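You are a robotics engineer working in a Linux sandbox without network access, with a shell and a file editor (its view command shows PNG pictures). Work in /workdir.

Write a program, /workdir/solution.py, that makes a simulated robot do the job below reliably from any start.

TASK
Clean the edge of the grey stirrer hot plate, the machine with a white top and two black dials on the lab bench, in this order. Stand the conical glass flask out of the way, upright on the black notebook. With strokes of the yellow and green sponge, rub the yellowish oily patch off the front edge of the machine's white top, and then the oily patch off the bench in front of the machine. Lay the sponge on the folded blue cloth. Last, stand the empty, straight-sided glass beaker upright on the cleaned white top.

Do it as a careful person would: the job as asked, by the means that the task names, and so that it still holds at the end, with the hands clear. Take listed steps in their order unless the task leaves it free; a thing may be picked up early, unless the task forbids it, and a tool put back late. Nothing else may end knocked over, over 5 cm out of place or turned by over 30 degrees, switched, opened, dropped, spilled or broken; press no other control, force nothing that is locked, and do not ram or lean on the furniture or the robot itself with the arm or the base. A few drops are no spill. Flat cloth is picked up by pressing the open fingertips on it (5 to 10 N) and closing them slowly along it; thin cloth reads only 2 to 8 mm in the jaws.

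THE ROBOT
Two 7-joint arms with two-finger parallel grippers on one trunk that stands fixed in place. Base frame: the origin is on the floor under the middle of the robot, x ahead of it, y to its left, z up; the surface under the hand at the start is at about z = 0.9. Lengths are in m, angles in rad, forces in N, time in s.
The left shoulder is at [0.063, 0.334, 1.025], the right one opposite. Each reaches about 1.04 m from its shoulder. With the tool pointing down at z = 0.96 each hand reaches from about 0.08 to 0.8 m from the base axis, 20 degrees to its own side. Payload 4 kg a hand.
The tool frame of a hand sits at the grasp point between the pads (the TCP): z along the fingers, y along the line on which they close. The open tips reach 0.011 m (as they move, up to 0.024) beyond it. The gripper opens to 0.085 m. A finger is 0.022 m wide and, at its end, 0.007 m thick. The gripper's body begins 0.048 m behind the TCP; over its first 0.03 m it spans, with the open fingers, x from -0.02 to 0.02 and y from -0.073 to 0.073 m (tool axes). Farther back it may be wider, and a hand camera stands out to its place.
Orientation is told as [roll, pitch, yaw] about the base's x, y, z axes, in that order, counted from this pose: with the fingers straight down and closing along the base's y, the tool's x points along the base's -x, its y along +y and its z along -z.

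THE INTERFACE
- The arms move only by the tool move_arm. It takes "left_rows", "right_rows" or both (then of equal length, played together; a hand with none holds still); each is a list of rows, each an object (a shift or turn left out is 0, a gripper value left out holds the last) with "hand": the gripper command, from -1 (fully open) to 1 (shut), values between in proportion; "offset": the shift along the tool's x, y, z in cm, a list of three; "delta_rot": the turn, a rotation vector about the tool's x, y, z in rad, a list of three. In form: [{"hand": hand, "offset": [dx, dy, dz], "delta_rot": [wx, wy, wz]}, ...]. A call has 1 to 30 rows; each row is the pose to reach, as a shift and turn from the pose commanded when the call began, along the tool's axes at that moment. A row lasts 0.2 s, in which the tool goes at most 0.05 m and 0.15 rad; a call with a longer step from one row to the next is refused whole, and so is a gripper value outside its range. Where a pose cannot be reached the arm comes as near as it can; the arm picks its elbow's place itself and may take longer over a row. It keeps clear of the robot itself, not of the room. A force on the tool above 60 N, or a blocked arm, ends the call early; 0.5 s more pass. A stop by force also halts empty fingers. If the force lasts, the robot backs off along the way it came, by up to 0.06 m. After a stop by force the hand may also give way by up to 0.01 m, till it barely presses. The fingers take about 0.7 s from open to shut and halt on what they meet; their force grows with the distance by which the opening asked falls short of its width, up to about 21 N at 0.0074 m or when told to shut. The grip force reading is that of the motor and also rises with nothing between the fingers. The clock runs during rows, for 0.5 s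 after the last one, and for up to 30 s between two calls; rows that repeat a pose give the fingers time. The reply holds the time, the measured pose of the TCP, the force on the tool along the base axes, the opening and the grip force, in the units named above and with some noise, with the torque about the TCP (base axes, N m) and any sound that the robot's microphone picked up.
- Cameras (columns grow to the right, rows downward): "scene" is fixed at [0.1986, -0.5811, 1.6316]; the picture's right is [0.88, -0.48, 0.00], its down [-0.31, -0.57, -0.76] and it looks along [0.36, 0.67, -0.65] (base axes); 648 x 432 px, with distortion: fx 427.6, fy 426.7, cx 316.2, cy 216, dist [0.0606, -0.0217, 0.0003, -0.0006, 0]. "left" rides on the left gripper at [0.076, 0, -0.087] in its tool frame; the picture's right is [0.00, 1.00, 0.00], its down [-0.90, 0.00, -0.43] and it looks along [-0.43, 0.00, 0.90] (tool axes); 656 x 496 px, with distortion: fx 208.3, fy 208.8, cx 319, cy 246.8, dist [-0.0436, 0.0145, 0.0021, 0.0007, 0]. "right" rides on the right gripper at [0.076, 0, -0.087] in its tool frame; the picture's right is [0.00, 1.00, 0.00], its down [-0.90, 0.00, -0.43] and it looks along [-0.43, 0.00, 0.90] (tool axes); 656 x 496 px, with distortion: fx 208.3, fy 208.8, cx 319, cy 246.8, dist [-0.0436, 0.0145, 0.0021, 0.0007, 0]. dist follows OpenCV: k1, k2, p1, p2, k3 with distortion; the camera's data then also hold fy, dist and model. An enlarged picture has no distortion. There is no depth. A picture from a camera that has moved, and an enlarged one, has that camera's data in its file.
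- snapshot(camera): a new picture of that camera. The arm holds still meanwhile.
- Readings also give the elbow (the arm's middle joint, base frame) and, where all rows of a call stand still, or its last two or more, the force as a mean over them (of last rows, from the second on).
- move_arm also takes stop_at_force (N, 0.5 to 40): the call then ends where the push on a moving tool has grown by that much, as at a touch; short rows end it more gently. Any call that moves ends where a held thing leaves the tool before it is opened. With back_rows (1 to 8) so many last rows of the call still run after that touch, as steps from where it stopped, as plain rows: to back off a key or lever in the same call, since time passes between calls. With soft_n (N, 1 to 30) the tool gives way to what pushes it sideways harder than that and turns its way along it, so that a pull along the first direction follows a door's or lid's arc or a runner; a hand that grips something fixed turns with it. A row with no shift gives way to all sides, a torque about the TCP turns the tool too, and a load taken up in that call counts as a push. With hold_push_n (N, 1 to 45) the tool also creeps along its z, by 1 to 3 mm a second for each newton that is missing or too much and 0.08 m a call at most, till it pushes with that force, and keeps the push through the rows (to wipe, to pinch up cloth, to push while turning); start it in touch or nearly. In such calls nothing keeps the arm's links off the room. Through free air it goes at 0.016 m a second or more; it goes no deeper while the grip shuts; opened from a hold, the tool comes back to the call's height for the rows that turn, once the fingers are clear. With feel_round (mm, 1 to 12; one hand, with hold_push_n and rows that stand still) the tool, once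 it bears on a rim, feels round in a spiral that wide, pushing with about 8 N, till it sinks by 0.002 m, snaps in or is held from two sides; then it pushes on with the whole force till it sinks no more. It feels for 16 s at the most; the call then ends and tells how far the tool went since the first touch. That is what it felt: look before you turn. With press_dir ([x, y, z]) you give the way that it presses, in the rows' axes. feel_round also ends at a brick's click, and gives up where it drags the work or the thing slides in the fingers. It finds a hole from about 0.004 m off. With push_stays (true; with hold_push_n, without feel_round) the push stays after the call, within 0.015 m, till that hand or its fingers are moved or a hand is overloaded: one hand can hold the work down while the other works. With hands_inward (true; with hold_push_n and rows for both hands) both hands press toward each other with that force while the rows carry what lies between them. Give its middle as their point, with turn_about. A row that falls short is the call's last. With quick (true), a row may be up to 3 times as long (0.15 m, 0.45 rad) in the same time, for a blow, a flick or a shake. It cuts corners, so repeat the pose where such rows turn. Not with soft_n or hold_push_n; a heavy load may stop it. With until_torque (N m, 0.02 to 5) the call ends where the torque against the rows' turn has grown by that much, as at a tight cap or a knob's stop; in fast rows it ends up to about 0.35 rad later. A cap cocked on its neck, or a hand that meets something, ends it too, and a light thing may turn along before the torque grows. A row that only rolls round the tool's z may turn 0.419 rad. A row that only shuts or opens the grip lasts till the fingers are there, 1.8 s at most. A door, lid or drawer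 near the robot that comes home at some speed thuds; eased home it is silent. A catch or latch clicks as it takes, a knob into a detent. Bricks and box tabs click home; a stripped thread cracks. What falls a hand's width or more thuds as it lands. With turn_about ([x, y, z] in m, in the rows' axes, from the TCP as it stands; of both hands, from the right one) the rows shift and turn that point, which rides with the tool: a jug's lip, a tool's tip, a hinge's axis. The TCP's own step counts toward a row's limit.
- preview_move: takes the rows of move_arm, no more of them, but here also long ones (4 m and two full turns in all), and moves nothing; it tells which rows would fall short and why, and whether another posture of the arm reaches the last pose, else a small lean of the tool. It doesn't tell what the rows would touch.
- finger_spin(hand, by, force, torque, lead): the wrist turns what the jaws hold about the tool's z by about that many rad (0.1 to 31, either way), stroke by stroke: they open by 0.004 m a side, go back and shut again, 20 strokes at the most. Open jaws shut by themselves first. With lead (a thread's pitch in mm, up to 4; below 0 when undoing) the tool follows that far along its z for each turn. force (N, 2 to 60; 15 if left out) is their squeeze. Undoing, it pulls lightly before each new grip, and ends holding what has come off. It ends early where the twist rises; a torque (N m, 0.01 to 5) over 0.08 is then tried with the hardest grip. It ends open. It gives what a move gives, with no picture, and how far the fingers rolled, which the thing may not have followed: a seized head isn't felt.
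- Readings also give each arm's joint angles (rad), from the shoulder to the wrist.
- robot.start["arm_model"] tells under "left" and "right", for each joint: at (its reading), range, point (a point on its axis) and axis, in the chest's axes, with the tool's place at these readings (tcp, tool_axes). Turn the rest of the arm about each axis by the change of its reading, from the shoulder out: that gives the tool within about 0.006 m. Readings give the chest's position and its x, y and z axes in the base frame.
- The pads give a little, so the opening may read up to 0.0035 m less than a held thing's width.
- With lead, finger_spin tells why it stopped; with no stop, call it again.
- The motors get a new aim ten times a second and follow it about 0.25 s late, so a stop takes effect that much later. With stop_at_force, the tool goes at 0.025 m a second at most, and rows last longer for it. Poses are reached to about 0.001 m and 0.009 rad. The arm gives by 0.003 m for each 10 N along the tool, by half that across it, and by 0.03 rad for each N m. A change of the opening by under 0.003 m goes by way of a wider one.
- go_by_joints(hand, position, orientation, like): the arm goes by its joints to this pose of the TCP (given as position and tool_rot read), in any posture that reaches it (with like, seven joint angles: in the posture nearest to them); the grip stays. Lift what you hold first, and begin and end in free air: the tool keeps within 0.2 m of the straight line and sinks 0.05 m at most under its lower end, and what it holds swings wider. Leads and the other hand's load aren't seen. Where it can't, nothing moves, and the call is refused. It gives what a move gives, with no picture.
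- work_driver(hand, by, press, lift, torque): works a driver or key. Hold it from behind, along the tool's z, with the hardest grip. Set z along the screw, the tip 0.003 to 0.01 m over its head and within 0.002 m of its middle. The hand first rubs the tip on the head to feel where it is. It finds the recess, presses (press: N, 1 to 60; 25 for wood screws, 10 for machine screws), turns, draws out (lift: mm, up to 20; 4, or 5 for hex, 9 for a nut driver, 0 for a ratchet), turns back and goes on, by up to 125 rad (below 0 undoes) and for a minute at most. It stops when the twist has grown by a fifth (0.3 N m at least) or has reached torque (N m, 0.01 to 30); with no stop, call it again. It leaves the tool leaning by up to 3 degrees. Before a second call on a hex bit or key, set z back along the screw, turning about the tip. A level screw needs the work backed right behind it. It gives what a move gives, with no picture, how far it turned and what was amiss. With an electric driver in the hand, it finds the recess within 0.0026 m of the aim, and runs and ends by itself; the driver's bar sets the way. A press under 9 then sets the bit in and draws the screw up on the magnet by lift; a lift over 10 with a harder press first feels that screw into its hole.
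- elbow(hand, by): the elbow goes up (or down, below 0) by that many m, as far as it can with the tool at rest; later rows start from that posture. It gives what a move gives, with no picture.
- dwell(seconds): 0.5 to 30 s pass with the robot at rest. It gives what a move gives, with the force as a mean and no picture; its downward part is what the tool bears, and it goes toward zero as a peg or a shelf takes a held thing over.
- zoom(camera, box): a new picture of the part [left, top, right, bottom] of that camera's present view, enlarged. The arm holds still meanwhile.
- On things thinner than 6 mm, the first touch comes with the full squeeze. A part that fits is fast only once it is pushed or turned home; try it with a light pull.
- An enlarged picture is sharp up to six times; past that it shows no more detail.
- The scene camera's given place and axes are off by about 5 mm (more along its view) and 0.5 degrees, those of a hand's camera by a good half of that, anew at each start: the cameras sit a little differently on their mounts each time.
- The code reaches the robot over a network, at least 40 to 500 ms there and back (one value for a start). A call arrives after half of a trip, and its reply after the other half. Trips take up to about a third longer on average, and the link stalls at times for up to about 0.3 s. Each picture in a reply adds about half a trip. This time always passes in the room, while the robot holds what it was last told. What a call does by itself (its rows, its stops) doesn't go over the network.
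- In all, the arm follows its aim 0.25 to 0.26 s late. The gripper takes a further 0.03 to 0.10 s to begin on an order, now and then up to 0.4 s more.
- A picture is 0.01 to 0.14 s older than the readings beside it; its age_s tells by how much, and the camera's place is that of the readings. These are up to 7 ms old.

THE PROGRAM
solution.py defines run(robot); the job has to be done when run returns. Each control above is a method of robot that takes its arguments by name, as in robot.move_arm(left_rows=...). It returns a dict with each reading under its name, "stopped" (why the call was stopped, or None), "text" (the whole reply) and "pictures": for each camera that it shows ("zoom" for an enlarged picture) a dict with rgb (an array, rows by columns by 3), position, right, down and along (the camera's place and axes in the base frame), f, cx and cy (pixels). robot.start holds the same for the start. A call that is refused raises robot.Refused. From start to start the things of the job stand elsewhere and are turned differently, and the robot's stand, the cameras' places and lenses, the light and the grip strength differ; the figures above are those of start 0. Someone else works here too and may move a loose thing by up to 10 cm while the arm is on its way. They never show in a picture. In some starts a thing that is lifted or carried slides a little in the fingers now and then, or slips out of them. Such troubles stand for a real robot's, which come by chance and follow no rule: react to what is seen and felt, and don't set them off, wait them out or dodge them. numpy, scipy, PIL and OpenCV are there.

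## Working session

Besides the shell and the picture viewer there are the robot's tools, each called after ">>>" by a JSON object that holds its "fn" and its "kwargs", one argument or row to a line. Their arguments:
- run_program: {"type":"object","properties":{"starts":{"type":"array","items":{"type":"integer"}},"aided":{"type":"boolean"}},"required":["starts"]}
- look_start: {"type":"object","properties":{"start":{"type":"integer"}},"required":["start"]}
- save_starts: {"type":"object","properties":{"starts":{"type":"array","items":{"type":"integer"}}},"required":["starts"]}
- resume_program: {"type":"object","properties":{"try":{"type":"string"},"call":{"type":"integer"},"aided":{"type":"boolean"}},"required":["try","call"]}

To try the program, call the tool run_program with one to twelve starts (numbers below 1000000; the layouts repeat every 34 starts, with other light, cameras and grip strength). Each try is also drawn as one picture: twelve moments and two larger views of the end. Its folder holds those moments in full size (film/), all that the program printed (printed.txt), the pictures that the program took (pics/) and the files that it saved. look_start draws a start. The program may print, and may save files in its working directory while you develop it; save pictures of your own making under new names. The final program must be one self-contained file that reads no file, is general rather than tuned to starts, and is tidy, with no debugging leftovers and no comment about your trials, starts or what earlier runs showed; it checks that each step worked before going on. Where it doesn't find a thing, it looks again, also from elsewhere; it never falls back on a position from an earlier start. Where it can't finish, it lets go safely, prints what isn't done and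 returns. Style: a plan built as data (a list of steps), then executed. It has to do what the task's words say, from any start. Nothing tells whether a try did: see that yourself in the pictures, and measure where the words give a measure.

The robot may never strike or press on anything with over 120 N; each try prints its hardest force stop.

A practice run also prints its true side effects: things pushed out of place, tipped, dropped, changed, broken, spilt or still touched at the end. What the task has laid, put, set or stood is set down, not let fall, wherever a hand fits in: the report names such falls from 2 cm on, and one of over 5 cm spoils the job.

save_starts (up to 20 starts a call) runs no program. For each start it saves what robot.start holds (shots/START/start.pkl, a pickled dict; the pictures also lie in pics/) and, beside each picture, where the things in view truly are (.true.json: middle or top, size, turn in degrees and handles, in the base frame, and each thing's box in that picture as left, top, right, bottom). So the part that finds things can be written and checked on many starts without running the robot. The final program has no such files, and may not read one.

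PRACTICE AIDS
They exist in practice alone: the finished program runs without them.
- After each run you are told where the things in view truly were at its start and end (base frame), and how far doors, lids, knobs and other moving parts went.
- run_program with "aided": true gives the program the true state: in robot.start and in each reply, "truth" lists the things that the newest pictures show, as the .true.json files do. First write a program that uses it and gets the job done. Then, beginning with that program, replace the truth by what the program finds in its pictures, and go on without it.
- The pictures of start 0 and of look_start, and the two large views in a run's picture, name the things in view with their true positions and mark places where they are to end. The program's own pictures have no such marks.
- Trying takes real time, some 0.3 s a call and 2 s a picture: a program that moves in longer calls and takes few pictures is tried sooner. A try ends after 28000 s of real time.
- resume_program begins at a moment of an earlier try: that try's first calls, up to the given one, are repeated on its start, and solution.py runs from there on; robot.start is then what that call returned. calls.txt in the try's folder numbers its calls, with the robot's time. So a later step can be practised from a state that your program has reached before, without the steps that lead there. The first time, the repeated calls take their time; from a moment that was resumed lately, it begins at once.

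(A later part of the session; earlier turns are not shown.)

```bash
cd /workdir/dev; sed -n 1,470p src.py
```

```text
"""Clean the front edge of the stirrer hot plate.

Things are found by matching their outlines and colours in top-down views made from the camera
pictures. A hand pose is [x, y, z, heading, lean]: the fingers lean from straight down toward the
heading, and the hand camera rides on that side, so that it looks about straight down.
Lengths are in m, angles in rad and forces in N.
"""
from collections import namedtuple
from itertools import product

import cv2
import numpy as np
from scipy.signal import fftconvolve
from scipy.spatial.transform import Rotation


class Setback(Exception):
    """A step did not work; it may be tried again."""


class Refusal(Setback):
    """The robot refused a call, and nothing moved."""


# ------------------------------------------------------------------------------------ the things

BENCH = 0.9
WORK_MIDDLE, WORK_HALF = (0.55, -0.03), (0.37, 0.52)

# Where a thing is: its middle, the height of the surface under it (a slab's own top), its turn.
Place = namedtuple("Place", "xy z yaw")
# The same for a glass on its side; yaw is the way that its mouth points.
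Lying = namedtuple("Lying", "xy z yaw")
# A flat rectangle with a level top.
Slab = namedtuple("Slab", "name size top colour")
# Glassware. circles: (height, radius) of what shows from above, the rim first; profile: (height,
# radius) of the cylinders that enclose it; spout: how far that stands out from the rim.
Glass = namedtuple("Glass", "name hand circles profile spout grip_height grip_width leans")
Sponge = namedtuple("Sponge", "name hand size height grip_height grip_width lean hang")
# An obstacle: an upright box with rounded corners.
Block = namedtuple("Block", "xy half yaw radius top")

WHITE_TOP = Slab("white top", (0.174, 0.174), BENCH + 0.100, "white")
NOTEBOOK = Slab("notebook", (0.152, 0.210), BENCH + 0.013, "dark")
CLOTH = Slab("blue cloth", (0.158, 0.158), BENCH + 0.020, "blue")
FLASK = Glass("flask", "right",
              circles=((0.144, 0.0175), (0.002, 0.0305), (0.012, 0.0405)),
              profile=((0.045, 0.042), (0.085, 0.034), (0.145, 0.024)),
              spout=0.0, grip_height=0.125, grip_width=0.036, leans=(0.65, 0.8, 0.95))
BEAKER = Glass("beaker", "left",
               circles=((0.094, 0.0342), (0.002, 0.0275), (0.002, 0.033)),
               profile=((0.095, 0.038),),
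               spout=0.0038, grip_height=0.067, grip_width=0.0685, leans=(0.25, 0.35))
GLASSES = (FLASK, BEAKER)
SPONGE = Sponge("sponge", "right", size=(0.09, 0.06), height=0.032,
                grip_height=0.028, grip_width=0.03, lean=0.45, hang=0.037)

MACHINE_HALF, MACHINE_SHIFT = (0.136, 0.1), 0.015    # its body, which juts out before the white top
DIALS_HALF, DIALS_SHIFT, DIALS_HEIGHT = (0.015, 0.065), 0.16, 0.07
PAN_RADIUS, PAN_HEIGHT, BALANCE_HALF, BALANCE_HEIGHT = 0.045, 0.1, (0.09, 0.11), 0.31
KEYS_HALF, KEYS_SHIFT, KEYS_HEIGHT = (0.035, 0.105), 0.125, 0.06     # the balance's keypad
CYLINDER_FOOT, CYLINDER_RADIUS, CYLINDER_HEIGHT = 0.03, 0.022, 0.25
SPECK_AREA = 1e-4                                    # the bench's own brown specks are smaller


# -------------------------------------------------------------------------------------- geometry

UP = np.array([0.0, 0.0, 1.0])
TOOL_FLIP = (-1, 1, -1)           # the tool's axes against the base's at zero roll, pitch and yaw


def unit(angle):
    return np.array([np.cos(angle), np.sin(angle)])


def wrap(angle, period=2 * np.pi):
    return (angle + period / 2) % period - period / 2


def distance(a, b):
    """Level distance between points, places' middles or poses."""
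    return np.linalg.norm(np.asarray(a)[..., :2] - np.asarray(b)[..., :2], axis=-1)


def best_of(pairs):
    """Of (score, candidate) pairs, the candidate with the highest score."""
    return max(pairs, key=lambda pair: pair[0])[1]


def outside(xy, middle, half, yaw):
    """How far points lie outside a rectangle (below 0 inside it)."""
    over = np.abs((xy - middle) @ np.array([unit(yaw), unit(yaw + np.pi / 2)]).T) - half
    return np.linalg.norm(np.maximum(over, 0), axis=-1) + np.minimum(over.max(-1), 0)


def round_outline(xy, heights, radius):
    """Points on level circles round one upright axis."""
    return [(*(xy + radius * unit(angle)), z) for angle in np.arange(0, 6.2, 0.4) for z in heights]


def pose_at(xy, z, heading, lean):
    return np.array([xy[0], xy[1], z, heading, lean], float)


def axes(pose):
    """The tool's x, y and z as columns."""
    ahead = np.append(unit(pose[3]), 0.0)
    cos, sin = unit(pose[4])
    return np.column_stack([cos * ahead + sin * UP, np.cross(ahead, UP), sin * ahead - cos * UP])


def at_height(pose, z):
    return pose_at(pose, z, pose[3], pose[4])


def backed(pose, by):
    """The pose drawn back along the fingers."""
    return np.append(pose[:3] - by * axes(pose)[:, 2], pose[3:])


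def in_steps(way, pace, turn=0.125):
    """Poses along a way, without its first, at most one pace and one turn apart."""
    steps = []
    for a, b in zip(way, way[1:]):
        count = max(np.linalg.norm(b[:3] - a[:3]) / pace, np.linalg.norm(b[3:] - a[3:]) / turn, 1)
        steps += list(np.linspace(a, b, int(np.ceil(count)) + 1)[1:])
    return steps


# ---------------------------------------------------------------------------------------- seeing

def blur(image, sigma):
    return cv2.GaussianBlur(image, (0, 0), sigma)


def disc(radius, cell):
    size = 2 * int(round(radius / cell)) + 1
    return cv2.getStructuringElement(cv2.MORPH_ELLIPSE, (size, size))


def blobs(mask):
    """The connected parts of a mask, the largest first."""
    count, labels, stats, _ = cv2.connectedComponentsWithStats(np.uint8(mask))
    order = sorted(range(1, count), key=lambda k: -stats[k, cv2.CC_STAT_AREA])
    return [labels == k for k in order[:20]]


def colour_cast(rgb):
    """A camera's gain on each colour, given that most of the lab is grey."""
    samples = cv2.resize(rgb, None, fx=0.25, fy=0.25, interpolation=cv2.INTER_AREA).reshape(-1, 3)
    samples = samples[(samples.min(1) > 30) & (samples.max(1) < 245)]
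    return np.median(samples / samples.mean(1, keepdims=True), 0) if len(samples) else np.ones(3)


class Grid:
    """Square cells on a level plane."""

    def __init__(self, middle, half, cell):
        counts = np.ceil(np.broadcast_to(half, 2) / cell).astype(int)
        ticks = [middle[k] + cell * np.arange(-n, n + 1) for k, n in enumerate(counts)]
        self.xy = np.stack(np.meshgrid(*ticks, indexing="ij"), -1)
        self.cell = cell

    def peak(self, score):
        at = np.unravel_index(np.argmax(score), score.shape)
        return self.xy[at], float(score[at])

    def opened(self, mask, radius):
        return cv2.morphologyEx(mask.astype(np.uint8), cv2.MORPH_OPEN, disc(radius, self.cell)) > 0

    def grown(self, values, radius):
        return cv2.dilate(values.astype(np.float32), disc(radius, self.cell))


class View:
    """A picture with its camera. hand: "open" or "holding" for a camera that rides on a hand."""

    def __init__(self, picture, hand=None, cast=None):
        self.picture, self.hand = picture, hand
        self.cast = colour_cast(picture["rgb"]) if cast is None else cast
        self.eye = np.asarray(picture["position"], float)
        self.slack = 0.004 if hand else 0.009

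    def pixels(self, points):
        pic = self.picture
        rays = np.asarray(points, float) - self.eye
        depth = np.maximum(rays @ pic["along"], 1e-3)
        x, y = rays @ pic["right"] / depth, rays @ pic["down"] / depth
        if pic.get("dist") is not None:
            k1, k2, p1, p2, k3 = pic["dist"]
            r = np.minimum(x * x + y * y, 6.0)
            gain = 1 + r * (k1 + r * (k2 + r * k3))
            x, y = (x * gain + 2 * p1 * x * y + p2 * (r + 2 * x * x),
                    y * gain + 2 * p2 * x * y + p1 * (r + 2 * y * y))
        uv = [pic["cx"] + pic["f"] * x, pic["cy"] + pic.get("fy", pic["f"]) * y]
        return np.stack(uv, -1).astype(np.float32)

    def shows(self, uv):
        """Which pixels lie in the picture, clear of the camera's own hand and its load."""
        pic = self.picture
        rows, columns = pic["rgb"].shape[:2]
        u, v = uv[..., 0], uv[..., 1]
        seen = (u > 1) & (u < columns - 2) & (v > 1) & (v < rows - 2)
        x, y = np.abs(u - pic["cx"]) / pic["f"], (v - pic["cy"]) / pic["f"]
        if self.hand == "open":
            seen &= (y < 0.13 + 0.6 * np.maximum(x - 0.5, 0)) | ((x < 0.29) & (y < 0.55))
        elif self.hand == "holding":
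            seen &= y < np.where(x < 0.3, -0.05, 0.05 + 0.6 * (x - 0.3))
        return seen

    def from_above(self, grid, z):
        """The log colours of a grid's cells at a height, and which cells are in view."""
        points = np.dstack([grid.xy, np.full(grid.xy.shape[:2], z)])
        uv = self.pixels(points)
        rgb = (self.picture["rgb"] / self.cast).astype(np.float32)
        per_cell = self.picture["f"] * grid.cell / np.linalg.norm(points.mean((0, 1)) - self.eye)
        if per_cell > 1.3:
            rgb = blur(rgb, 0.4 * per_cell)
        flat = cv2.remap(rgb, uv, None, cv2.INTER_LINEAR, borderMode=cv2.BORDER_REPLICATE)
        return np.log(flat + 15), self.shows(uv)


def edges(tone):
    """Edges as complex numbers: twice their normal's angle, and a size near 1 where clear."""
    gx, gy = cv2.Scharr(tone, -1, 0, 1) / 32, cv2.Scharr(tone, -1, 1, 0) / 32
    real, imag, power = (blur(part.mean(2), 0.8)
                         for part in (gx * gx - gy * gy, 2 * gx * gy, gx * gx + gy * gy))
    return (real + 1j * imag) / (power + 0.012 ** 2)


def circle_pattern(radius, cell):
    points = Grid((0, 0), radius + 3 * cell, cell).xy @ [1, 1j]
    weight = np.exp(-0.5 * ((np.abs(points) - radius) / (0.7 * cell)) ** 2)
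    return weight / weight.sum() * np.exp(-2j * np.angle(points))


def rectangle_patterns(size, yaw, cell):
    """A rectangle's outline and its face."""
    points = Grid((0, 0), np.hypot(*size) / 2 + 3 * cell, cell).xy @ [1, 1j] * np.exp(-1j * yaw)
    u, v = np.abs(points.real) - size[0] / 2, np.abs(points.imag) - size[1] / 2
    weight = np.exp(-0.5 * (np.maximum(u, v) / (0.8 * cell)) ** 2)
    face = np.maximum(u, v) < 0
    return weight / weight.sum() * np.where(u > v, 1, -1) * np.exp(-2j * yaw), face / face.sum()


def match(field, pattern):
    return fftconvolve(field.astype(np.complex64), pattern.astype(np.complex64), "same").real


def coloured(tone, colour):
    red, green, blue = np.moveaxis(tone, -1, 0)
    if colour == "blue":
        return (blue - red > 0.4) & (blue - green > 0.2)
    if colour == "green":
        return (green - red > 0.19) & (green - blue > 0.15)
    if colour == "yellow":
        return (np.minimum(red, green) - blue > 0.35) & (green - red < 0.25)
    plain = np.ptp(tone, axis=-1) < 0.35
    return plain & ((green > np.log(125)) if colour == "white" else (green < np.log(165)))


def find_slab(views, slab, before=None):
    """The place where outline and colour fit a slab best in all views, or None. Places well within
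    the work area are favoured, or else the one where it was before."""
    grid = Grid(before.xy, 0.25, 0.004) if before else Grid(WORK_MIDDLE, WORK_HALF, 0.004)
    favour = np.clip(0.4 - outside(grid.xy, WORK_MIDDLE, WORK_HALF, 0) / slab.size[0], 0, 1)
    if before:
        favour = 1 + 0.4 * (distance(grid.xy, before.xy) < 0.018)
    layers = []
    for view in views:
        tone, seen = view.from_above(grid, slab.top)
        layers.append((edges(tone) * seen, coloured(tone, slab.colour) & seen, seen, view.slack))
    alike, in_view = (np.sum([layer[k] for layer in layers], 0) for k in (1, 2))
    best, place = 0.2, None
    for yaw in np.radians(np.arange(-45, 45 if slab.size[0] == slab.size[1] else 135, 3)):
        outline, face = rectangle_patterns(slab.size, yaw, grid.cell)
        fit = sum(grid.grown(match(field, outline), slack) for field, _, _, slack in layers)
        cover = match(in_view, face)
        colour_share = match(alike, face) / (cover + 0.01)
        xy, score = grid.peak(favour * blur(fit / (cover + 0.5) * colour_share, 0.8))
        if score > best:
            best, place = score, Place(xy, slab.top, yaw)
    return place


def circles_fit(view, grid, circles, z):
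    """How well level circles above each cell show, the first counting double; and how much of
    them is in view."""
    weights = np.array([2.0] + [1.0] * (len(circles) - 1))
    fit = cover = 0.0
    for weight, (height, radius) in zip(weights / weights.sum(), circles):
        tone, seen = view.from_above(grid, z + height)
        pattern = circle_pattern(radius, grid.cell)
        fit = fit + weight * match(edges(tone) * seen, pattern)
        cover = cover + weight * match(seen, np.abs(pattern))
    return fit, cover


def circles_vote(views, grid, circles, z):
    fits = [circles_fit(view, grid, circles, z) for view in views]
    total = sum(grid.grown(fit, view.slack) for view, (fit, _) in zip(views, fits))
    return blur(total / (sum(cover for _, cover in fits) + 0.7), 1.0)


def measure_glass(view, glass, near):
    """The exact place of an upright glass in an enlarged picture (yaw: its spout), or None."""
    grid = Grid(near.xy, 0.066, 0.0008)
    close = distance(grid.xy, near.xy) < 0.02
    fits = {kind: circles_fit(view, grid, kind.circles, near.z)[0] * close for kind in GLASSES}
    xy, score = grid.peak(fits[glass])
    if score < 0.5 or any(fit.max() > score + 0.1 for fit in fits.values()):
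        return None
    height, radius = glass.circles[0]
    field = edges(view.from_above(grid, near.z + height)[0])
    rim = sum(match(field, circle_pattern(radius + more, grid.cell)) for more in (-0.002, 0, 0.002))
    xy, _ = grid.peak(rim * (distance(grid.xy, xy) < 0.003))
    return Place(xy, near.z, spout_angle(field, grid, xy, glass) if glass.spout else 0.0)


def spout_angle(field, grid, xy, glass):
    """The direction in which the rim's edges slant outward from both sides."""
    angles, flank = np.radians(np.arange(0, 360, 3)), np.linspace(0.07, 0.28, 12)
    bulge = glass.circles[0][1] + glass.spout * np.cos(flank / 0.36 * np.pi / 2) ** 2
    radii = bulge + np.linspace(-0.0025, 0.0025, 9)[:, None]
    slants = []
    for side in (1, -1):
        outward = np.exp(1j * (angles[:, None, None] + side * flank))
        cells = (radii * outward + (xy - grid.xy[0, 0]) @ [1, 1j]) / grid.cell
        i, j = np.clip(np.rint([cells.real, cells.imag]).astype(int), 0, len(field) - 1)
        slants.append(side * (field[i, j] / outward ** 2).imag.mean((1, 2)))
    return angles[np.argmax(np.minimum(*slants))]


def lying_curves(eye, glass, xy, yaw):
    """Yields the circles and flanks along which a straight glass on its side shows edges."""
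    length, radius = glass.circles[0]
    middle = np.dstack([xy, np.full(xy.shape[:2], BENCH + radius)])[:, :, None]
    frame = np.array([[*unit(yaw), 0], [*unit(yaw + np.pi / 2), 0], UP])
    sight, run = (eye - middle) @ frame[1:].T @ [1, 1j], np.linspace(0, 1, 30)
    grazing = np.arccos(np.minimum(radius / np.abs(sight), 1))
    circles = [(height, size * np.exp(2j * np.pi * run)) for height, size in glass.circles]
    flanks = [(length * run, radius * np.exp(1j * (np.angle(sight) + side * grazing)))
              for side in (1, -1)]
    for height, section in circles + flanks:
        points = np.broadcast_arrays(height - length / 2, section.real, section.imag)
        yield middle + np.stack(points, -1) @ frame


def fit_lying(view, glass, grid, yaws, allowed=True):
    """The score and place of a lying straight glass's best fit, over some cells and turns."""
    rgb, pixel = view.picture["rgb"], max(grid.cell / 3, 0.0008)
    scale = min((view.eye[2] - BENCH) / view.picture["f"] / pixel, 1)
    small = cv2.resize(rgb, None, fx=scale, fy=scale, interpolation=cv2.INTER_AREA)
    field, found = edges(np.log(small + np.float32(15))), []
    for yaw in yaws:
        fits = []
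        for curve in map(view.pixels, lying_curves(view.eye, glass, grid.xy, yaw)):
            way, uv = np.diff(curve, axis=2) @ [1j, 1], (curve[:, :, 1:] + curve[:, :, :-1]) / 2
            u, v = np.clip((uv + 0.5) * scale, 0, np.subtract(field.shape[::-1], 1)).astype(int).T
            along = -(field[v, u].T * np.exp(-2j * np.angle(way))).real * view.shows(uv)
            fits.append(np.maximum(along.mean(2), 0.01))
        xy, score = grid.peak(np.exp(np.log(fits).mean(0)) * allowed)
        found.append((score, Lying(xy, BENCH, yaw)))
    return max(score for score, _ in found), best_of(found)


def fit_both_ends(view, glass, near):
    """The scores and places of the best fits near a place, with the mouth one way and the other."""
    turns = np.linspace(-0.3, 0.3, 11)
    _, near = fit_lying(view, glass, Grid(near.xy, 0.02, 0.003), near.yaw + turns)
    grid = Grid(near.xy, 0.005, 0.0007)
    return [fit_lying(view, glass, grid, near.yaw + end + turns / 5) for end in (0, np.pi)]


def measure_lying(view, glass, near):
    """The exact place of a straight glass on its side in an enlarged picture, or None, also where
    the picture does not tell its mouth from its foot."""
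    found = fit_both_ends(view, glass, near)
    scores = [score for score, _ in found]
    return best_of(found) if max(scores) > 0.58 and np.ptp(scores) > 0.04 else None


def rim_sag(view, glass, pose):
    """How far under its proper height the rim of a glass between the fingers shows, or None."""
    grid = Grid(pose, 0.056, 0.001)
    height, radius = glass.circles[0]
    pattern, close = circle_pattern(radius + 0.002, grid.cell), distance(grid.xy, pose) < 0.014
    sags = np.arange(-0.009, 0.055, 0.003)
    rim = pose[2] - glass.grip_height + height
    fits = np.array([(match(edges(view.from_above(grid, rim - sag)[0]), pattern) * close).max()
                     for sag in sags])
    return sags[np.argmax(fits > min(0.86 * fits.max(), 0.76))] if fits.max() > 0.5 else None


def camera_skew(view, pose):
    """How far to one side the camera sees the middle between its own open fingers."""
    tone = np.log(blur(view.picture["rgb"].astype(np.float32).mean(2), 0.8) + 15)
    across, along = np.meshgrid(np.arange(0.036, 0.056, 0.0004), np.arange(-0.035, 0.01, 0.001))

    def finger(y):
        uv = view.pixels(np.dstack([np.full_like(y, 0.011), y, along]) @ axes(pose).T + pose[:3])
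        steps = np.sqrt(np.abs(np.diff(cv2.remap(tone, uv, None, cv2.INTER_LINEAR), axis=1)))
        return (steps - steps.mean()) / (steps.std() + 1e-6)

    likeness, shift = max(((finger(shift + across) * finger(shift - across)).mean(), shift)
                          for shift in np.arange(-0.01, 0.01, 0.00025))
    return (shift if likeness > 0.4 else 0.0) * axes(pose)[:2, 1]


def find_sponge(view, z):
    """The place of the sponge lying at a height, or None."""
    grid = Grid(WORK_MIDDLE, WORK_HALF, 0.0015)
    tone, seen = view.from_above(grid, z + SPONGE.height)
    green = coloured(tone, "green")
    for mask in (green, green | coloured(tone, "yellow")):
        for blob in blobs(grid.opened(mask & seen, 0.006)):
            corners = cv2.boxPoints(cv2.minAreaRect(grid.xy[blob].astype(np.float32) * 1000)) / 1000
            short, long = sorted(np.diff(corners[:3], axis=0), key=np.linalg.norm)
            ratios = np.linalg.norm([long, short], axis=1) / SPONGE.size
            filled = blob.sum() * grid.cell ** 2 / np.prod(ratios * SPONGE.size)
            right_size = 0.85 < ratios.min() and ratios.max() < 1.3
            if right_size and filled > 0.8 and green[blob].mean() > 0.02:
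                return Place(corners.mean(0).astype(float), z, float(np.arctan2(long[1], long[0])))
    return None


def sponge_sits_well(view, pose):
    """Whether the sponge's front half stands out of the fingers as it does in a good grip."""
    grid = Grid(pose, 0.08, 0.001)
    tone, _ = view.from_above(grid, pose[2] + SPONGE.height - SPONGE.grip_height)
    ahead = (grid.xy - pose[:2]) @ unit(pose[3])
    parts = blobs(grid.opened(coloured(tone, "green") & (ahead > 0.01), 0.003))
    if not parts:
        return False
    return parts[0].sum() * grid.cell ** 2 > 0.001 and 0.03 < ahead[parts[0]].max() < 0.063


def find_cylinder(views, cloth):
    """The middle of the tall measuring cylinder's small blue foot, or None."""
    grid = Grid(WORK_MIDDLE, WORK_HALF, 0.003)
    radii = distance(Grid((0, 0), 2 * CYLINDER_FOOT, grid.cell).xy, (0, 0)) / CYLINDER_FOOT
    foot, around = radii < 0.9, (radii > 1.3) & (radii < 1.8)
    pattern = foot / foot.sum() - 3 * around / around.sum()
    layers = [view.from_above(grid, BENCH + 0.008) for view in views]
    blue = sum(1.0 * (coloured(tone, "blue") & seen) for tone, seen in layers)
    fit = match(blue / (sum(1.0 * seen for _, seen in layers) + 0.3), pattern)
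    off_cloth = outside(grid.xy, cloth.xy, np.divide(CLOTH.size, 2), cloth.yaw) > 0.015
    xy, score = grid.peak(fit * off_cloth)
    return xy if score > 0.3 else None


def find_balance(views, white_top):
    """The middle of the balance's round pan, or None."""
    grid = Grid(white_top.xy, (0.25, 0.4), 0.0025)
    vote = circles_vote(views, grid, ((PAN_HEIGHT, PAN_RADIUS),), BENCH)
    for view in views:
        tone, seen = view.from_above(grid, BENCH + PAN_HEIGHT)
        vote[coloured(tone, "blue") & seen] = 0
    xy, score = grid.peak(vote * (distance(grid.xy, white_top.xy) > 0.2))
    return xy if score > 0.3 else None


def find_oil(view, grid, z, region):
    """The cells of a region that are yellower than the bare surface, and the cells examined."""
    tone, seen = view.from_above(grid, z)
    tone = blur(tone, 1.0)
    region = region & seen & (grid.grown(grid.opened(coloured(tone, "green"), 0.003), 0.012) == 0)
    if not region.any():
        return region, region
    unlike = np.abs(tone[..., 1] - np.median(tone[..., 1][region])) > 0.5
```

```bash
cd /workdir/dev; sed -n 470,940p src.py
```

```text
    unlike = np.abs(tone[..., 1] - np.median(tone[..., 1][region])) > 0.5
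    region = region & (grid.grown(grid.opened(unlike, 0.003), 0.003) == 0)
    yellow = tone[..., :2].min(2) - tone[..., 2]
    bare = np.percentile(yellow[region], 40) if region.any() else 0.0
    oil = np.zeros_like(region)
    for blob in blobs(grid.opened(region & (yellow - bare > 0.05), 0.002)):
        if blob.sum() * grid.cell ** 2 > SPECK_AREA:
            oil |= blob
    return oil, region


# ---------------------------------------------------------------------------------------- moving

OPEN = 0.085
UPPER_ARM, FOREARM = 0.421, 0.314
WRIST = 0.31                      # from the wrist joint to the TCP
WRIST_RANGE = (0.28, 0.715)       # from the shoulder to the wrist joint, at ease
WRIST_BEND, WRIST_ROLL = 1.98, 2.8
HALF_WIDTH = 0.44                 # farther to the side than this, a wrist may meet a wall
SHOULDERS = {"left": np.array([0.063, 0.334, 1.025]), "right": np.array([0.063, -0.334, 1.025])}
# High poses from which a hand overlooks the bench, and those in which it is out of the other's way.
LOOKOUTS = {
    "left": np.array([[0.30, 0.35, 1.26, 0, 0.35], [0.40, 0.20, 1.27, 0, 0.4],
                      [0.27, 0.22, 1.25, 0, 0.3]]),
    "right": np.array([[0.36, -0.10, 1.28, 0, 0.35], [0.48, -0.02, 1.27, 0, 0.45],
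                       [0.36, -0.26, 1.26, 0, 0.35], [0.31, -0.05, 1.24, 0, 0.3]]),
}
RESTS = {"left": LOOKOUTS["left"][0], "right": np.array([0.38, -0.20, 1.28, 0, 0.55])}


def hand_balls(opening):
    """Balls (x, y, z, radius in the tool frame) that enclose hand, camera and wrist."""
    pad, knuckle = opening / 2 + 0.004, 0.043 + 0.13 * opening
    one_side = [(0.006, pad, 0.012, 0.006), (-0.006, pad, 0.012, 0.006), (0, pad, -0.01, 0.011),
                (0, pad + 0.01, -0.033, 0.015), (0, knuckle, -0.056, 0.018),
                (0, knuckle, -0.072, 0.021), (0.07, 0.025, -0.15, 0.028)]
    middle = [(0, 0, -0.075, 0.03), (0, 0, -0.11, 0.042), (0.078, 0, -0.099, 0.024),
              (-0.05, 0, -0.112, 0.027), (0, 0, -WRIST, 0.07)]
    wrist = [(0, 0, z, 0.047) for z in (-0.15, -0.19, -0.23, -0.27)]
    return np.array(one_side + [(x, -y, z, r) for x, y, z, r in one_side] + middle + wrist)


def clearance(poses, blocks, opening=OPEN, load=None, shifts=(0.0, 0.0)):
    """The least gap between obstacles and a hand with its load over some poses, for each level
    shift of them."""
    balls = hand_balls(load.grip_width if load else opening)
    parts = []                    # x, y, z, radius as a ball, radius as a level disc
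    for pose in poses:
        points = balls[:, :3] @ axes(pose).T + pose[:3]
        parts.append(np.column_stack([points, balls[:, 3], np.zeros(len(balls))]))
        if load is SPONGE:
            lobes = product(np.outer((-0.031, 0.031), unit(pose[3])),
                            np.outer((-0.014, 0.014), axes(pose)[:2, 1]))
            parts.append([(*(pose[:2] + a + b), pose[2] - load.hang, 0, 0.017) for a, b in lobes])
        elif load:
            parts.append([(*pose[:2], pose[2] - load.grip_height, 0, load.profile[0][1])])
    parts, least = np.vstack(parts), np.ones(np.shape(shifts)[:-1])
    xy = parts[:, :2] + np.expand_dims(shifts, -2)
    for block in blocks:
        beside = outside(xy, block.xy, block.half, block.yaw) - block.radius - parts[:, 4]
        above = parts[:, 2] - block.top
        off_corner = (beside > 0) & (above > 0)
        gap = np.where(off_corner, np.hypot(beside, above), np.maximum(beside, above))
        least = np.minimum(least, (gap - parts[:, 3]).min(-1))
    return least


class Link:
    """The robot and its latest readings."""

    def __init__(self, robot):
        self.robot, self.readings = robot, dict(robot.start)

    def call(self, control, **arguments):
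        try:
            reply = getattr(self.robot, control)(**arguments)
        except self.robot.Refused as refusal:
            raise Refusal(f"{control} was refused: {refusal}") from refusal
        self.readings.update(reply)
        return reply

    def picture(self, camera):
        return self.call("snapshot", camera=camera)["pictures"][camera]


class Arm:
    """One arm with its gripper and its camera."""

    def __init__(self, link, side):
        self.link, self.side, self.shoulder = link, side, SHOULDERS[side]
        self.load = None          # what it holds
        self.source = None        # the pose at which it took that
        self.first_sag = 0.0      # how the rim of a held glass showed when it was taken

    def reading(self, name):
        return self.link.readings[f"{self.side}_{name}"]

    @property
    def tool_axes(self):
        return Rotation.from_euler("xyz", self.reading("tool_rot")).as_matrix() * TOOL_FLIP

    @property
    def pose(self):
        position, tool = self.reading("position"), self.tool_axes
        heading = self.unwound(np.arctan2(tool[0, 1], -tool[1, 1]), position)
        return np.array([*position, heading, np.arctan2(tool[2, 0], -tool[2, 2])])

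    @property
    def opening(self):
        return self.reading("grip_width")

    def bearing(self, xy):
        """The direction from the shoulder to a point: the heading that suits the wrist best."""
        return np.arctan2(xy[1] - self.shoulder[1], xy[0] - self.shoulder[0])

    def unwound(self, heading, xy):
        """The same heading, within half a turn of the bearing."""
        return self.bearing(xy) + wrap(heading - self.bearing(xy))

    def reaches(self, pose):
        """Whether the arm takes a pose at ease, with its elbow up."""
        wrist = backed(pose, WRIST)[:3]
        span, roll = np.linalg.norm(wrist - self.shoulder), pose[3] - self.bearing(pose)
        if not WRIST_RANGE[0] < span < WRIST_RANGE[1] or abs(roll) > WRIST_ROLL:
            return False
        slope = (np.arcsin((wrist[2] - self.shoulder[2]) / span)
                 - np.arccos((span ** 2 + FOREARM ** 2 - UPPER_ARM ** 2) / (2 * span * FOREARM)))
        forearm = np.append(np.cos(slope) * unit(self.bearing(wrist)), np.sin(slope))
        return forearm @ axes(pose)[:, 2] > np.cos(WRIST_BEND)

    def raised(self, pose, z):
        """A pose raised toward a height, as far as the arm reaches."""
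        higher = (at_height(pose, level) for level in np.arange(z, pose[2], -0.02))
        return next(filter(self.reaches, higher), pose)

    def send(self, rows, **options):
        """Plays rows; True if the touch that was asked for ended them."""
        stopped = self.link.call("move_arm", **{self.side + "_rows": rows}, **options)["stopped"]
        if not stopped:
            return False
        if "stop_at_force" in options and "as was asked" in stopped:
            return True
        raise Setback(stopped)

    def go(self, *way, pace=0.035, **options):
        """Moves through poses; True if a touch (stop_at_force) ended the move."""
        steps = in_steps([self.pose, *way], pace) + ([] if options else [way[-1]])
        for part in np.array_split(steps, int(np.ceil(len(steps) / 30))):
            origin, tool = self.pose[:3], self.tool_axes
            rows = [{"offset": (100 * (pose[:3] - origin) @ tool).tolist(),
                     "delta_rot": Rotation.from_matrix(tool.T @ axes(pose)).as_rotvec().tolist()}
                    for pose in part]
            if self.send(rows, **options):
                return True
            if np.linalg.norm(self.pose[:3] - part[-1][:3]) > 0.025:
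                raise Setback(f"the {self.side} hand fell short of its aim")
        return False

    def swing(self, goal):
        """Moves through free air in short hops, each to the posture with the elbow up. Left to
        itself on a long move, the elbow wanders round the shoulder till a joint is at its end."""
        mirror = -np.sign(self.shoulder[1])
        for pose in in_steps([self.pose, goal], 0.1, turn=0.6):
            bearing = self.bearing(backed(pose, WRIST))
            like = np.array(self.reading("joint angles"))
            like[[0, 2, 6]] = mirror * bearing, 0.0, mirror * (pose[3] - bearing)
            orientation = Rotation.from_matrix(axes(pose) * TOOL_FLIP).as_euler("xyz")
            try:
                reply = self.link.call("go_by_joints", hand=self.side, position=pose[:3].tolist(),
                                       orientation=orientation.tolist(), like=like.tolist())
            except Refusal:
                self.go(pose, pace=0.02)
                continue
            if reply["stopped"]:
                raise Setback(reply["stopped"])

    def feel(self, pose, force=4.0, pace=0.005):
        """Moves slowly toward a pose; True if something was touched on the way."""
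        return self.go(pose, pace=pace, stop_at_force=force)

    def grip(self, opening):
        self.send([{"hand": float(np.clip(1 - 2 * opening / OPEN, -1, 1))}] * 3)

    def look(self):
        return View(self.link.picture(self.side), "holding" if self.load else "open")

    def zoom(self, view, xy, heights, radius):
        """An enlarged picture of an upright cylinder of space in a present view, or None."""
        uv = view.pixels(round_outline(xy, heights, radius))
        size = view.picture["rgb"].shape[1::-1]
        low, high = np.clip(uv.min(0), 0, size), np.clip(uv.max(0), 0, size)
        if (high - low).min() < 20:
            return None
        reply = self.link.call("zoom", camera=self.side, box=[int(k) for k in (*low, *high)])
        return View(reply["pictures"]["zoom"], view.hand, view.cast)


# --------------------------------------------------------------------------------------- the job

ROOM = 0.025          # the gap to obstacles that is aimed for
LEAST_ROOM = 0.004    # and the least that is accepted
CARRY_GAP = 0.025     # between a carried glass and the surfaces under it
HOVER = 0.08          # from a grasp back to the pose from which it is checked
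SPONGE_HOVER = 0.11
RUB_FORCE = 6.0
STROKES = 8           # in each lane of one round of rubbing
SWEEP = (0.045, 0.015)    # half the length and half the width of the pinched sponge's sole
ATTEMPTS = 5


class Job:
    """What is known of the bench, and the actions that the plan is made of."""

    def __init__(self, robot):
        self.link = Link(robot)
        self.arms = {side: Arm(self.link, side) for side in SHOULDERS}
        self.first_views = [View(robot.start["pictures"][side], "open") for side in SHOULDERS]
        self.places = {}          # thing: where it was last seen
        self.fixtures = []        # blocks of things that only stand in the way
        self.patches = {}         # surface: the cells on which oil has been seen

    # ---- what is where

    def surface_height(self, xy):
        height = np.full(np.shape(xy)[:-1], BENCH)
        for slab in (CLOTH, NOTEBOOK, WHITE_TOP):
            if slab in self.places:
                height = np.where(self.margin(xy, slab) > 0, slab.top, height)
        return height

    def margin(self, xy, slab):
        """How far points lie inside a slab's outline."""
        place = self.places[slab]
        return -outside(xy, place.xy, np.divide(slab.size, 2), place.yaw)

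    def obstacles(self, *but):
        blocks = list(self.fixtures)
        if WHITE_TOP in self.places and WHITE_TOP not in but:
            xy, z, yaw = self.places[WHITE_TOP]
            body, dials = xy - np.outer((MACHINE_SHIFT, DIALS_SHIFT), unit(yaw))
            blocks += [Block(body, MACHINE_HALF, yaw, 0, z - 0.008),
                       Block(xy, np.divide(WHITE_TOP.size, 2), yaw, 0, z),
                       Block(dials, DIALS_HALF, yaw, 0, BENCH + DIALS_HEIGHT)]
        for glass in GLASSES:
            if glass in self.places and glass not in (*but, self.arms[glass.hand].load):
                xy, z, _ = self.places[glass]
                blocks += [Block(xy, (0, 0), 0, radius, z + top) for top, radius in glass.profile]
        return blocks

    def rests_on(self, thing, slab):
        """Whether a thing was last seen well within a slab's top."""
        xy, z, _ = self.places[thing]
        needed = 0.035 if thing is SPONGE else thing.profile[0][1]
        return z == slab.top and self.margin(xy, slab) > needed

    def has_fallen(self, glass):
        return isinstance(self.places[glass], Lying)

    def look(self):
        return {side: arm.look() for side, arm in self.arms.items()}

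    def spot(self, thing, views, earlier=()):
        """Searches the whole bench for a thing in the hands' present views (side: view)."""
        if isinstance(thing, Slab):
            return find_slab([*views.values(), *earlier], thing, self.places.get(thing))
        if thing is SPONGE:
            return next(filter(None, map(self.spot_sponge, [views[SPONGE.hand], *earlier])), None)
        for guess in self.guesses(thing, [*views.values(), *earlier]):
            height, radius = thing.circles[0]
            outline = round_outline(guess.xy, (guess.z, guess.z + height), radius)
            side = min(views, key=lambda s: distance(views[s].eye, guess.xy)
                       - views[s].shows(views[s].pixels(outline)).mean())
            place = self.examine(self.arms[side], views[side], thing, guess)
            if place:
                return place
        if thing is BEAKER and thing in self.places:
            return self.spot_fallen(views[thing.hand])
        return None

    def guesses(self, glass, views):
        """Yields where a glass may stand: where it was, then where its circles show best."""
        if glass in self.places:
            yield self.places[glass]
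        grid = Grid(WORK_MIDDLE, WORK_HALF, 0.0025)
        heights = self.surface_height(grid.xy)
        vote = sum(circles_vote(views, grid, glass.circles, z) * (heights == z) for z in np.unique(heights))
        for other in set(GLASSES) & set(self.places) - {glass}:
            vote[distance(grid.xy, self.places[other].xy) < 0.06] = 0
        for _ in range(3):
            xy, _ = grid.peak(vote)
            vote[distance(grid.xy, xy) < 0.03] = 0
            yield Place(xy, float(self.surface_height(xy)), 0.0)

    def spot_fallen(self, view):
        """Searches the bare bench round the beaker's former place for the beaker on its side."""
        arm, xy = self.arms[BEAKER.hand], self.places[BEAKER].xy
        grid, close = Grid(xy, 0.22, 0.004), arm.zoom(view, xy, (BENCH,), 0.27)
        if not close:
            return None
        bare = self.surface_height(grid.xy) == BENCH
        for block in self.obstacles(BEAKER):
            bare &= outside(grid.xy, block.xy, block.half, block.yaw) > block.radius + 0.015
        if SPONGE in self.places and self.arms[SPONGE.hand].load is None:
            bare &= distance(grid.xy, self.places[SPONGE].xy) > 0.06
        found = []
        for _ in range(3):
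            _, near = fit_lying(close, BEAKER, grid, np.arange(0, np.pi, 0.13), bare)
            bare &= distance(grid.xy, near.xy) > 0.04
            found += fit_both_ends(close, BEAKER, near)
        return self.examine(arm, view, BEAKER, best_of(found))

    def spot_sponge(self, view):
        for z in (BENCH, NOTEBOOK.top, CLOTH.top, WHITE_TOP.top):
            place = find_sponge(view, z)
            if place and self.surface_height(place.xy) == z:
                return place
        return None

    @staticmethod
    def examine(arm, view, glass, near):
        """The exact place of a glass that is thought to be near some place, or None."""
        lying = isinstance(near, Lying)
        measure, radius = (measure_lying, 0.07) if lying else (measure_glass, 0.055)
        close = arm.zoom(view, near.xy, (near.z, near.z + glass.circles[0][0]), radius)
        return close and measure(close, glass, near)

    def locate(self, thing, arm):
        """Finds a thing anew: from where the hands are, then from the arm's lookouts."""
        if isinstance(arm.load, Glass):
            arm = self.other(arm)
        for lookout in (None, *LOOKOUTS[arm.side]):
            if lookout is not None:
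                self.travel(arm, lookout)
            place = self.spot(thing, self.look())
            if place:
                self.places[thing] = place
                return place
        raise Setback(f"the {thing.name} was not found")

    def still_there(self, slab, arm):
        """Looks for a slab where it was; False if it has had to be given another place."""
        before = self.places[slab]
        for look in (arm.look, lambda: View(self.link.picture("scene"))):
            place = find_slab([look()], slab, before)
            if place and distance(place.xy, before.xy) < 0.025:
                return True
        self.locate(slab, arm)
        return False

    def survey(self):
        """Turns both cameras outward over the bench and finds everything on it."""
        for arm in self.arms.values():
            arm.go(LOOKOUTS[arm.side][0])
        views = self.look()
        every = [*views.values(), *self.first_views]
        things = (WHITE_TOP, NOTEBOOK, CLOTH, BEAKER, FLASK, SPONGE)
        for thing in things:
            place = self.spot(thing, views, self.first_views)
            if place:
                self.places[thing] = place
        for thing in things:
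            if thing not in self.places:
                self.locate(thing, self.arms[getattr(thing, "hand", "right")])
        self.fixtures = list(self.find_fixtures(every))

    def find_fixtures(self, views):
        """Yields the blocks of the things that only stand in the way."""
        top = self.places[WHITE_TOP]
        foot, pan = find_cylinder(views, self.places[CLOTH]), find_balance(views, top)
        if foot is not None:
            yield Block(foot, (0, 0), 0, CYLINDER_RADIUS, BENCH + CYLINDER_HEIGHT)
        if pan is not None:
            yield Block(pan, BALANCE_HALF, top.yaw, 0, BENCH + BALANCE_HEIGHT)
            keys = pan - KEYS_SHIFT * unit(top.yaw)
            yield Block(keys, KEYS_HALF, top.yaw, 0, BENCH + KEYS_HEIGHT)

    # ---- getting about

    def other(self, arm):
        return next(each for each in self.arms.values() if each is not arm)

    def travel(self, arm, goal, pace=0.025):
        """Takes a hand to a pose, round the obstacles; the other hand makes way if it is free."""
        other = self.other(arm)
        if other.load is None and distance(goal, other.pose) < 0.3 and goal is not RESTS[arm.side]:
            self.rest(other.side)
        if distance(goal, other.pose) < 0.13:
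            raise Setback(f"the {other.side} hand is in the way")
        for pose in self.route(arm, goal):
            if distance(pose, arm.pose) > 0.05 or abs(pose[3] - arm.pose[3]) > 0.3:
                arm.swing(pose)
            elif np.any(np.abs(pose - arm.pose) > (0.003, 0.003, 0.003, 0.02, 0.02)):
                arm.go(pose, pace=pace)

    def route(self, arm, goal):
        """The lowest and straightest way to a pose that keeps clear of the obstacles."""
        start, blocks = arm.pose, self.obstacles()
        wanted = min(ROOM, clearance([start, goal], blocks, arm.opening, arm.load)) - 0.003
        halfway, options = (start + goal) / 2, []
        corners = (halfway, (start[0], goal[1]), (goal[0], start[1]))
        for rise, corner in product((0, 0.04, 0.08, 0.13, 0.18), corners):
            z = max(start[2], goal[2]) + rise
            via = pose_at(corner, *halfway[2:])
            way = [arm.raised(pose, z) for pose in (start, via, goal)] + [goal]
            if options and not arm.reaches(way[1]):
                continue
            room = clearance(in_steps([start, *way], 0.015), blocks, arm.opening, arm.load)
            if room >= wanted:
                return way
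            options.append((room, way))
        return best_of(options)

    @staticmethod
    def choose(arm, options, blocks, opening=OPEN, load=None, least=LEAST_ROOM):
        """Of (cost, poses) pairs, the poses in reach that best trade room against cost, or None."""
        best, choice = -np.inf, None
        for cost, poses in options:
            if ROOM - cost > best and all(arm.reaches(pose) for pose in poses):
                room = clearance([poses[0], *in_steps(poses, 0.02)], blocks, opening, load)
                if room >= least and min(room, ROOM) - cost > best:
                    best, choice = min(room, ROOM) - cost, poses
        return choice

    def rest(self, side):
        """Takes a hand up and away from the things."""
        if np.abs(self.arms[side].pose - RESTS[side]).max() > 0.02:
            self.travel(self.arms[side], RESTS[side])

    @staticmethod
    def touch_down(arm, z):
        """Lowers a load till it bears, which is expected with the TCP at about a height."""
        target, last = at_height(arm.pose, z - 0.012), np.inf
        while arm.feel(target, force=3.0, pace=0.0025):
            if arm.pose[2] < z + 0.004 or arm.pose[2] > last - 0.003:
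                return True
            last = arm.pose[2]
        return False

    @staticmethod
    def release(arm):
        """Opens gently and draws the fingers back."""
        arm.grip(min(OPEN, arm.opening + 0.008))
        arm.load = None
        arm.grip(OPEN)
        arm.go(backed(arm.pose, HOVER), pace=0.015)

    def put_back(self, arm):
        """Frees a hand: what it still holds is set down where it was taken."""
        load = arm.load
        if load is SPONGE:
            held = arm.reading("grasp_force") > 2
        else:
            held = load is not None and arm.opening > load.grip_width - 0.008
        if held:
            above = at_height(arm.source, arm.source[2] + 0.06)
            if distance(arm.pose, above) > 0.01 or arm.pose[2] > above[2]:
                self.travel(arm, above, pace=0.015)
            self.touch_down(arm, arm.source[2])
            self.release(arm)
        elif load or arm.opening < OPEN - 0.005:
            arm.load = None
            arm.grip(OPEN)
            arm.go(backed(arm.pose, 0.05), pace=0.015)

    # ---- glassware

    def upright_grasps(self, arm, glass):
        """Yields (cost, grasp) pairs that keep the pads clear of the spout."""
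        xy, z, spout = self.places[glass]
        for lean, turn in product(glass.leans, np.arange(-1.6, 1.61, 0.1)):
            grasp = pose_at(xy, z + glass.grip_height, arm.bearing(xy) + turn, lean)
```

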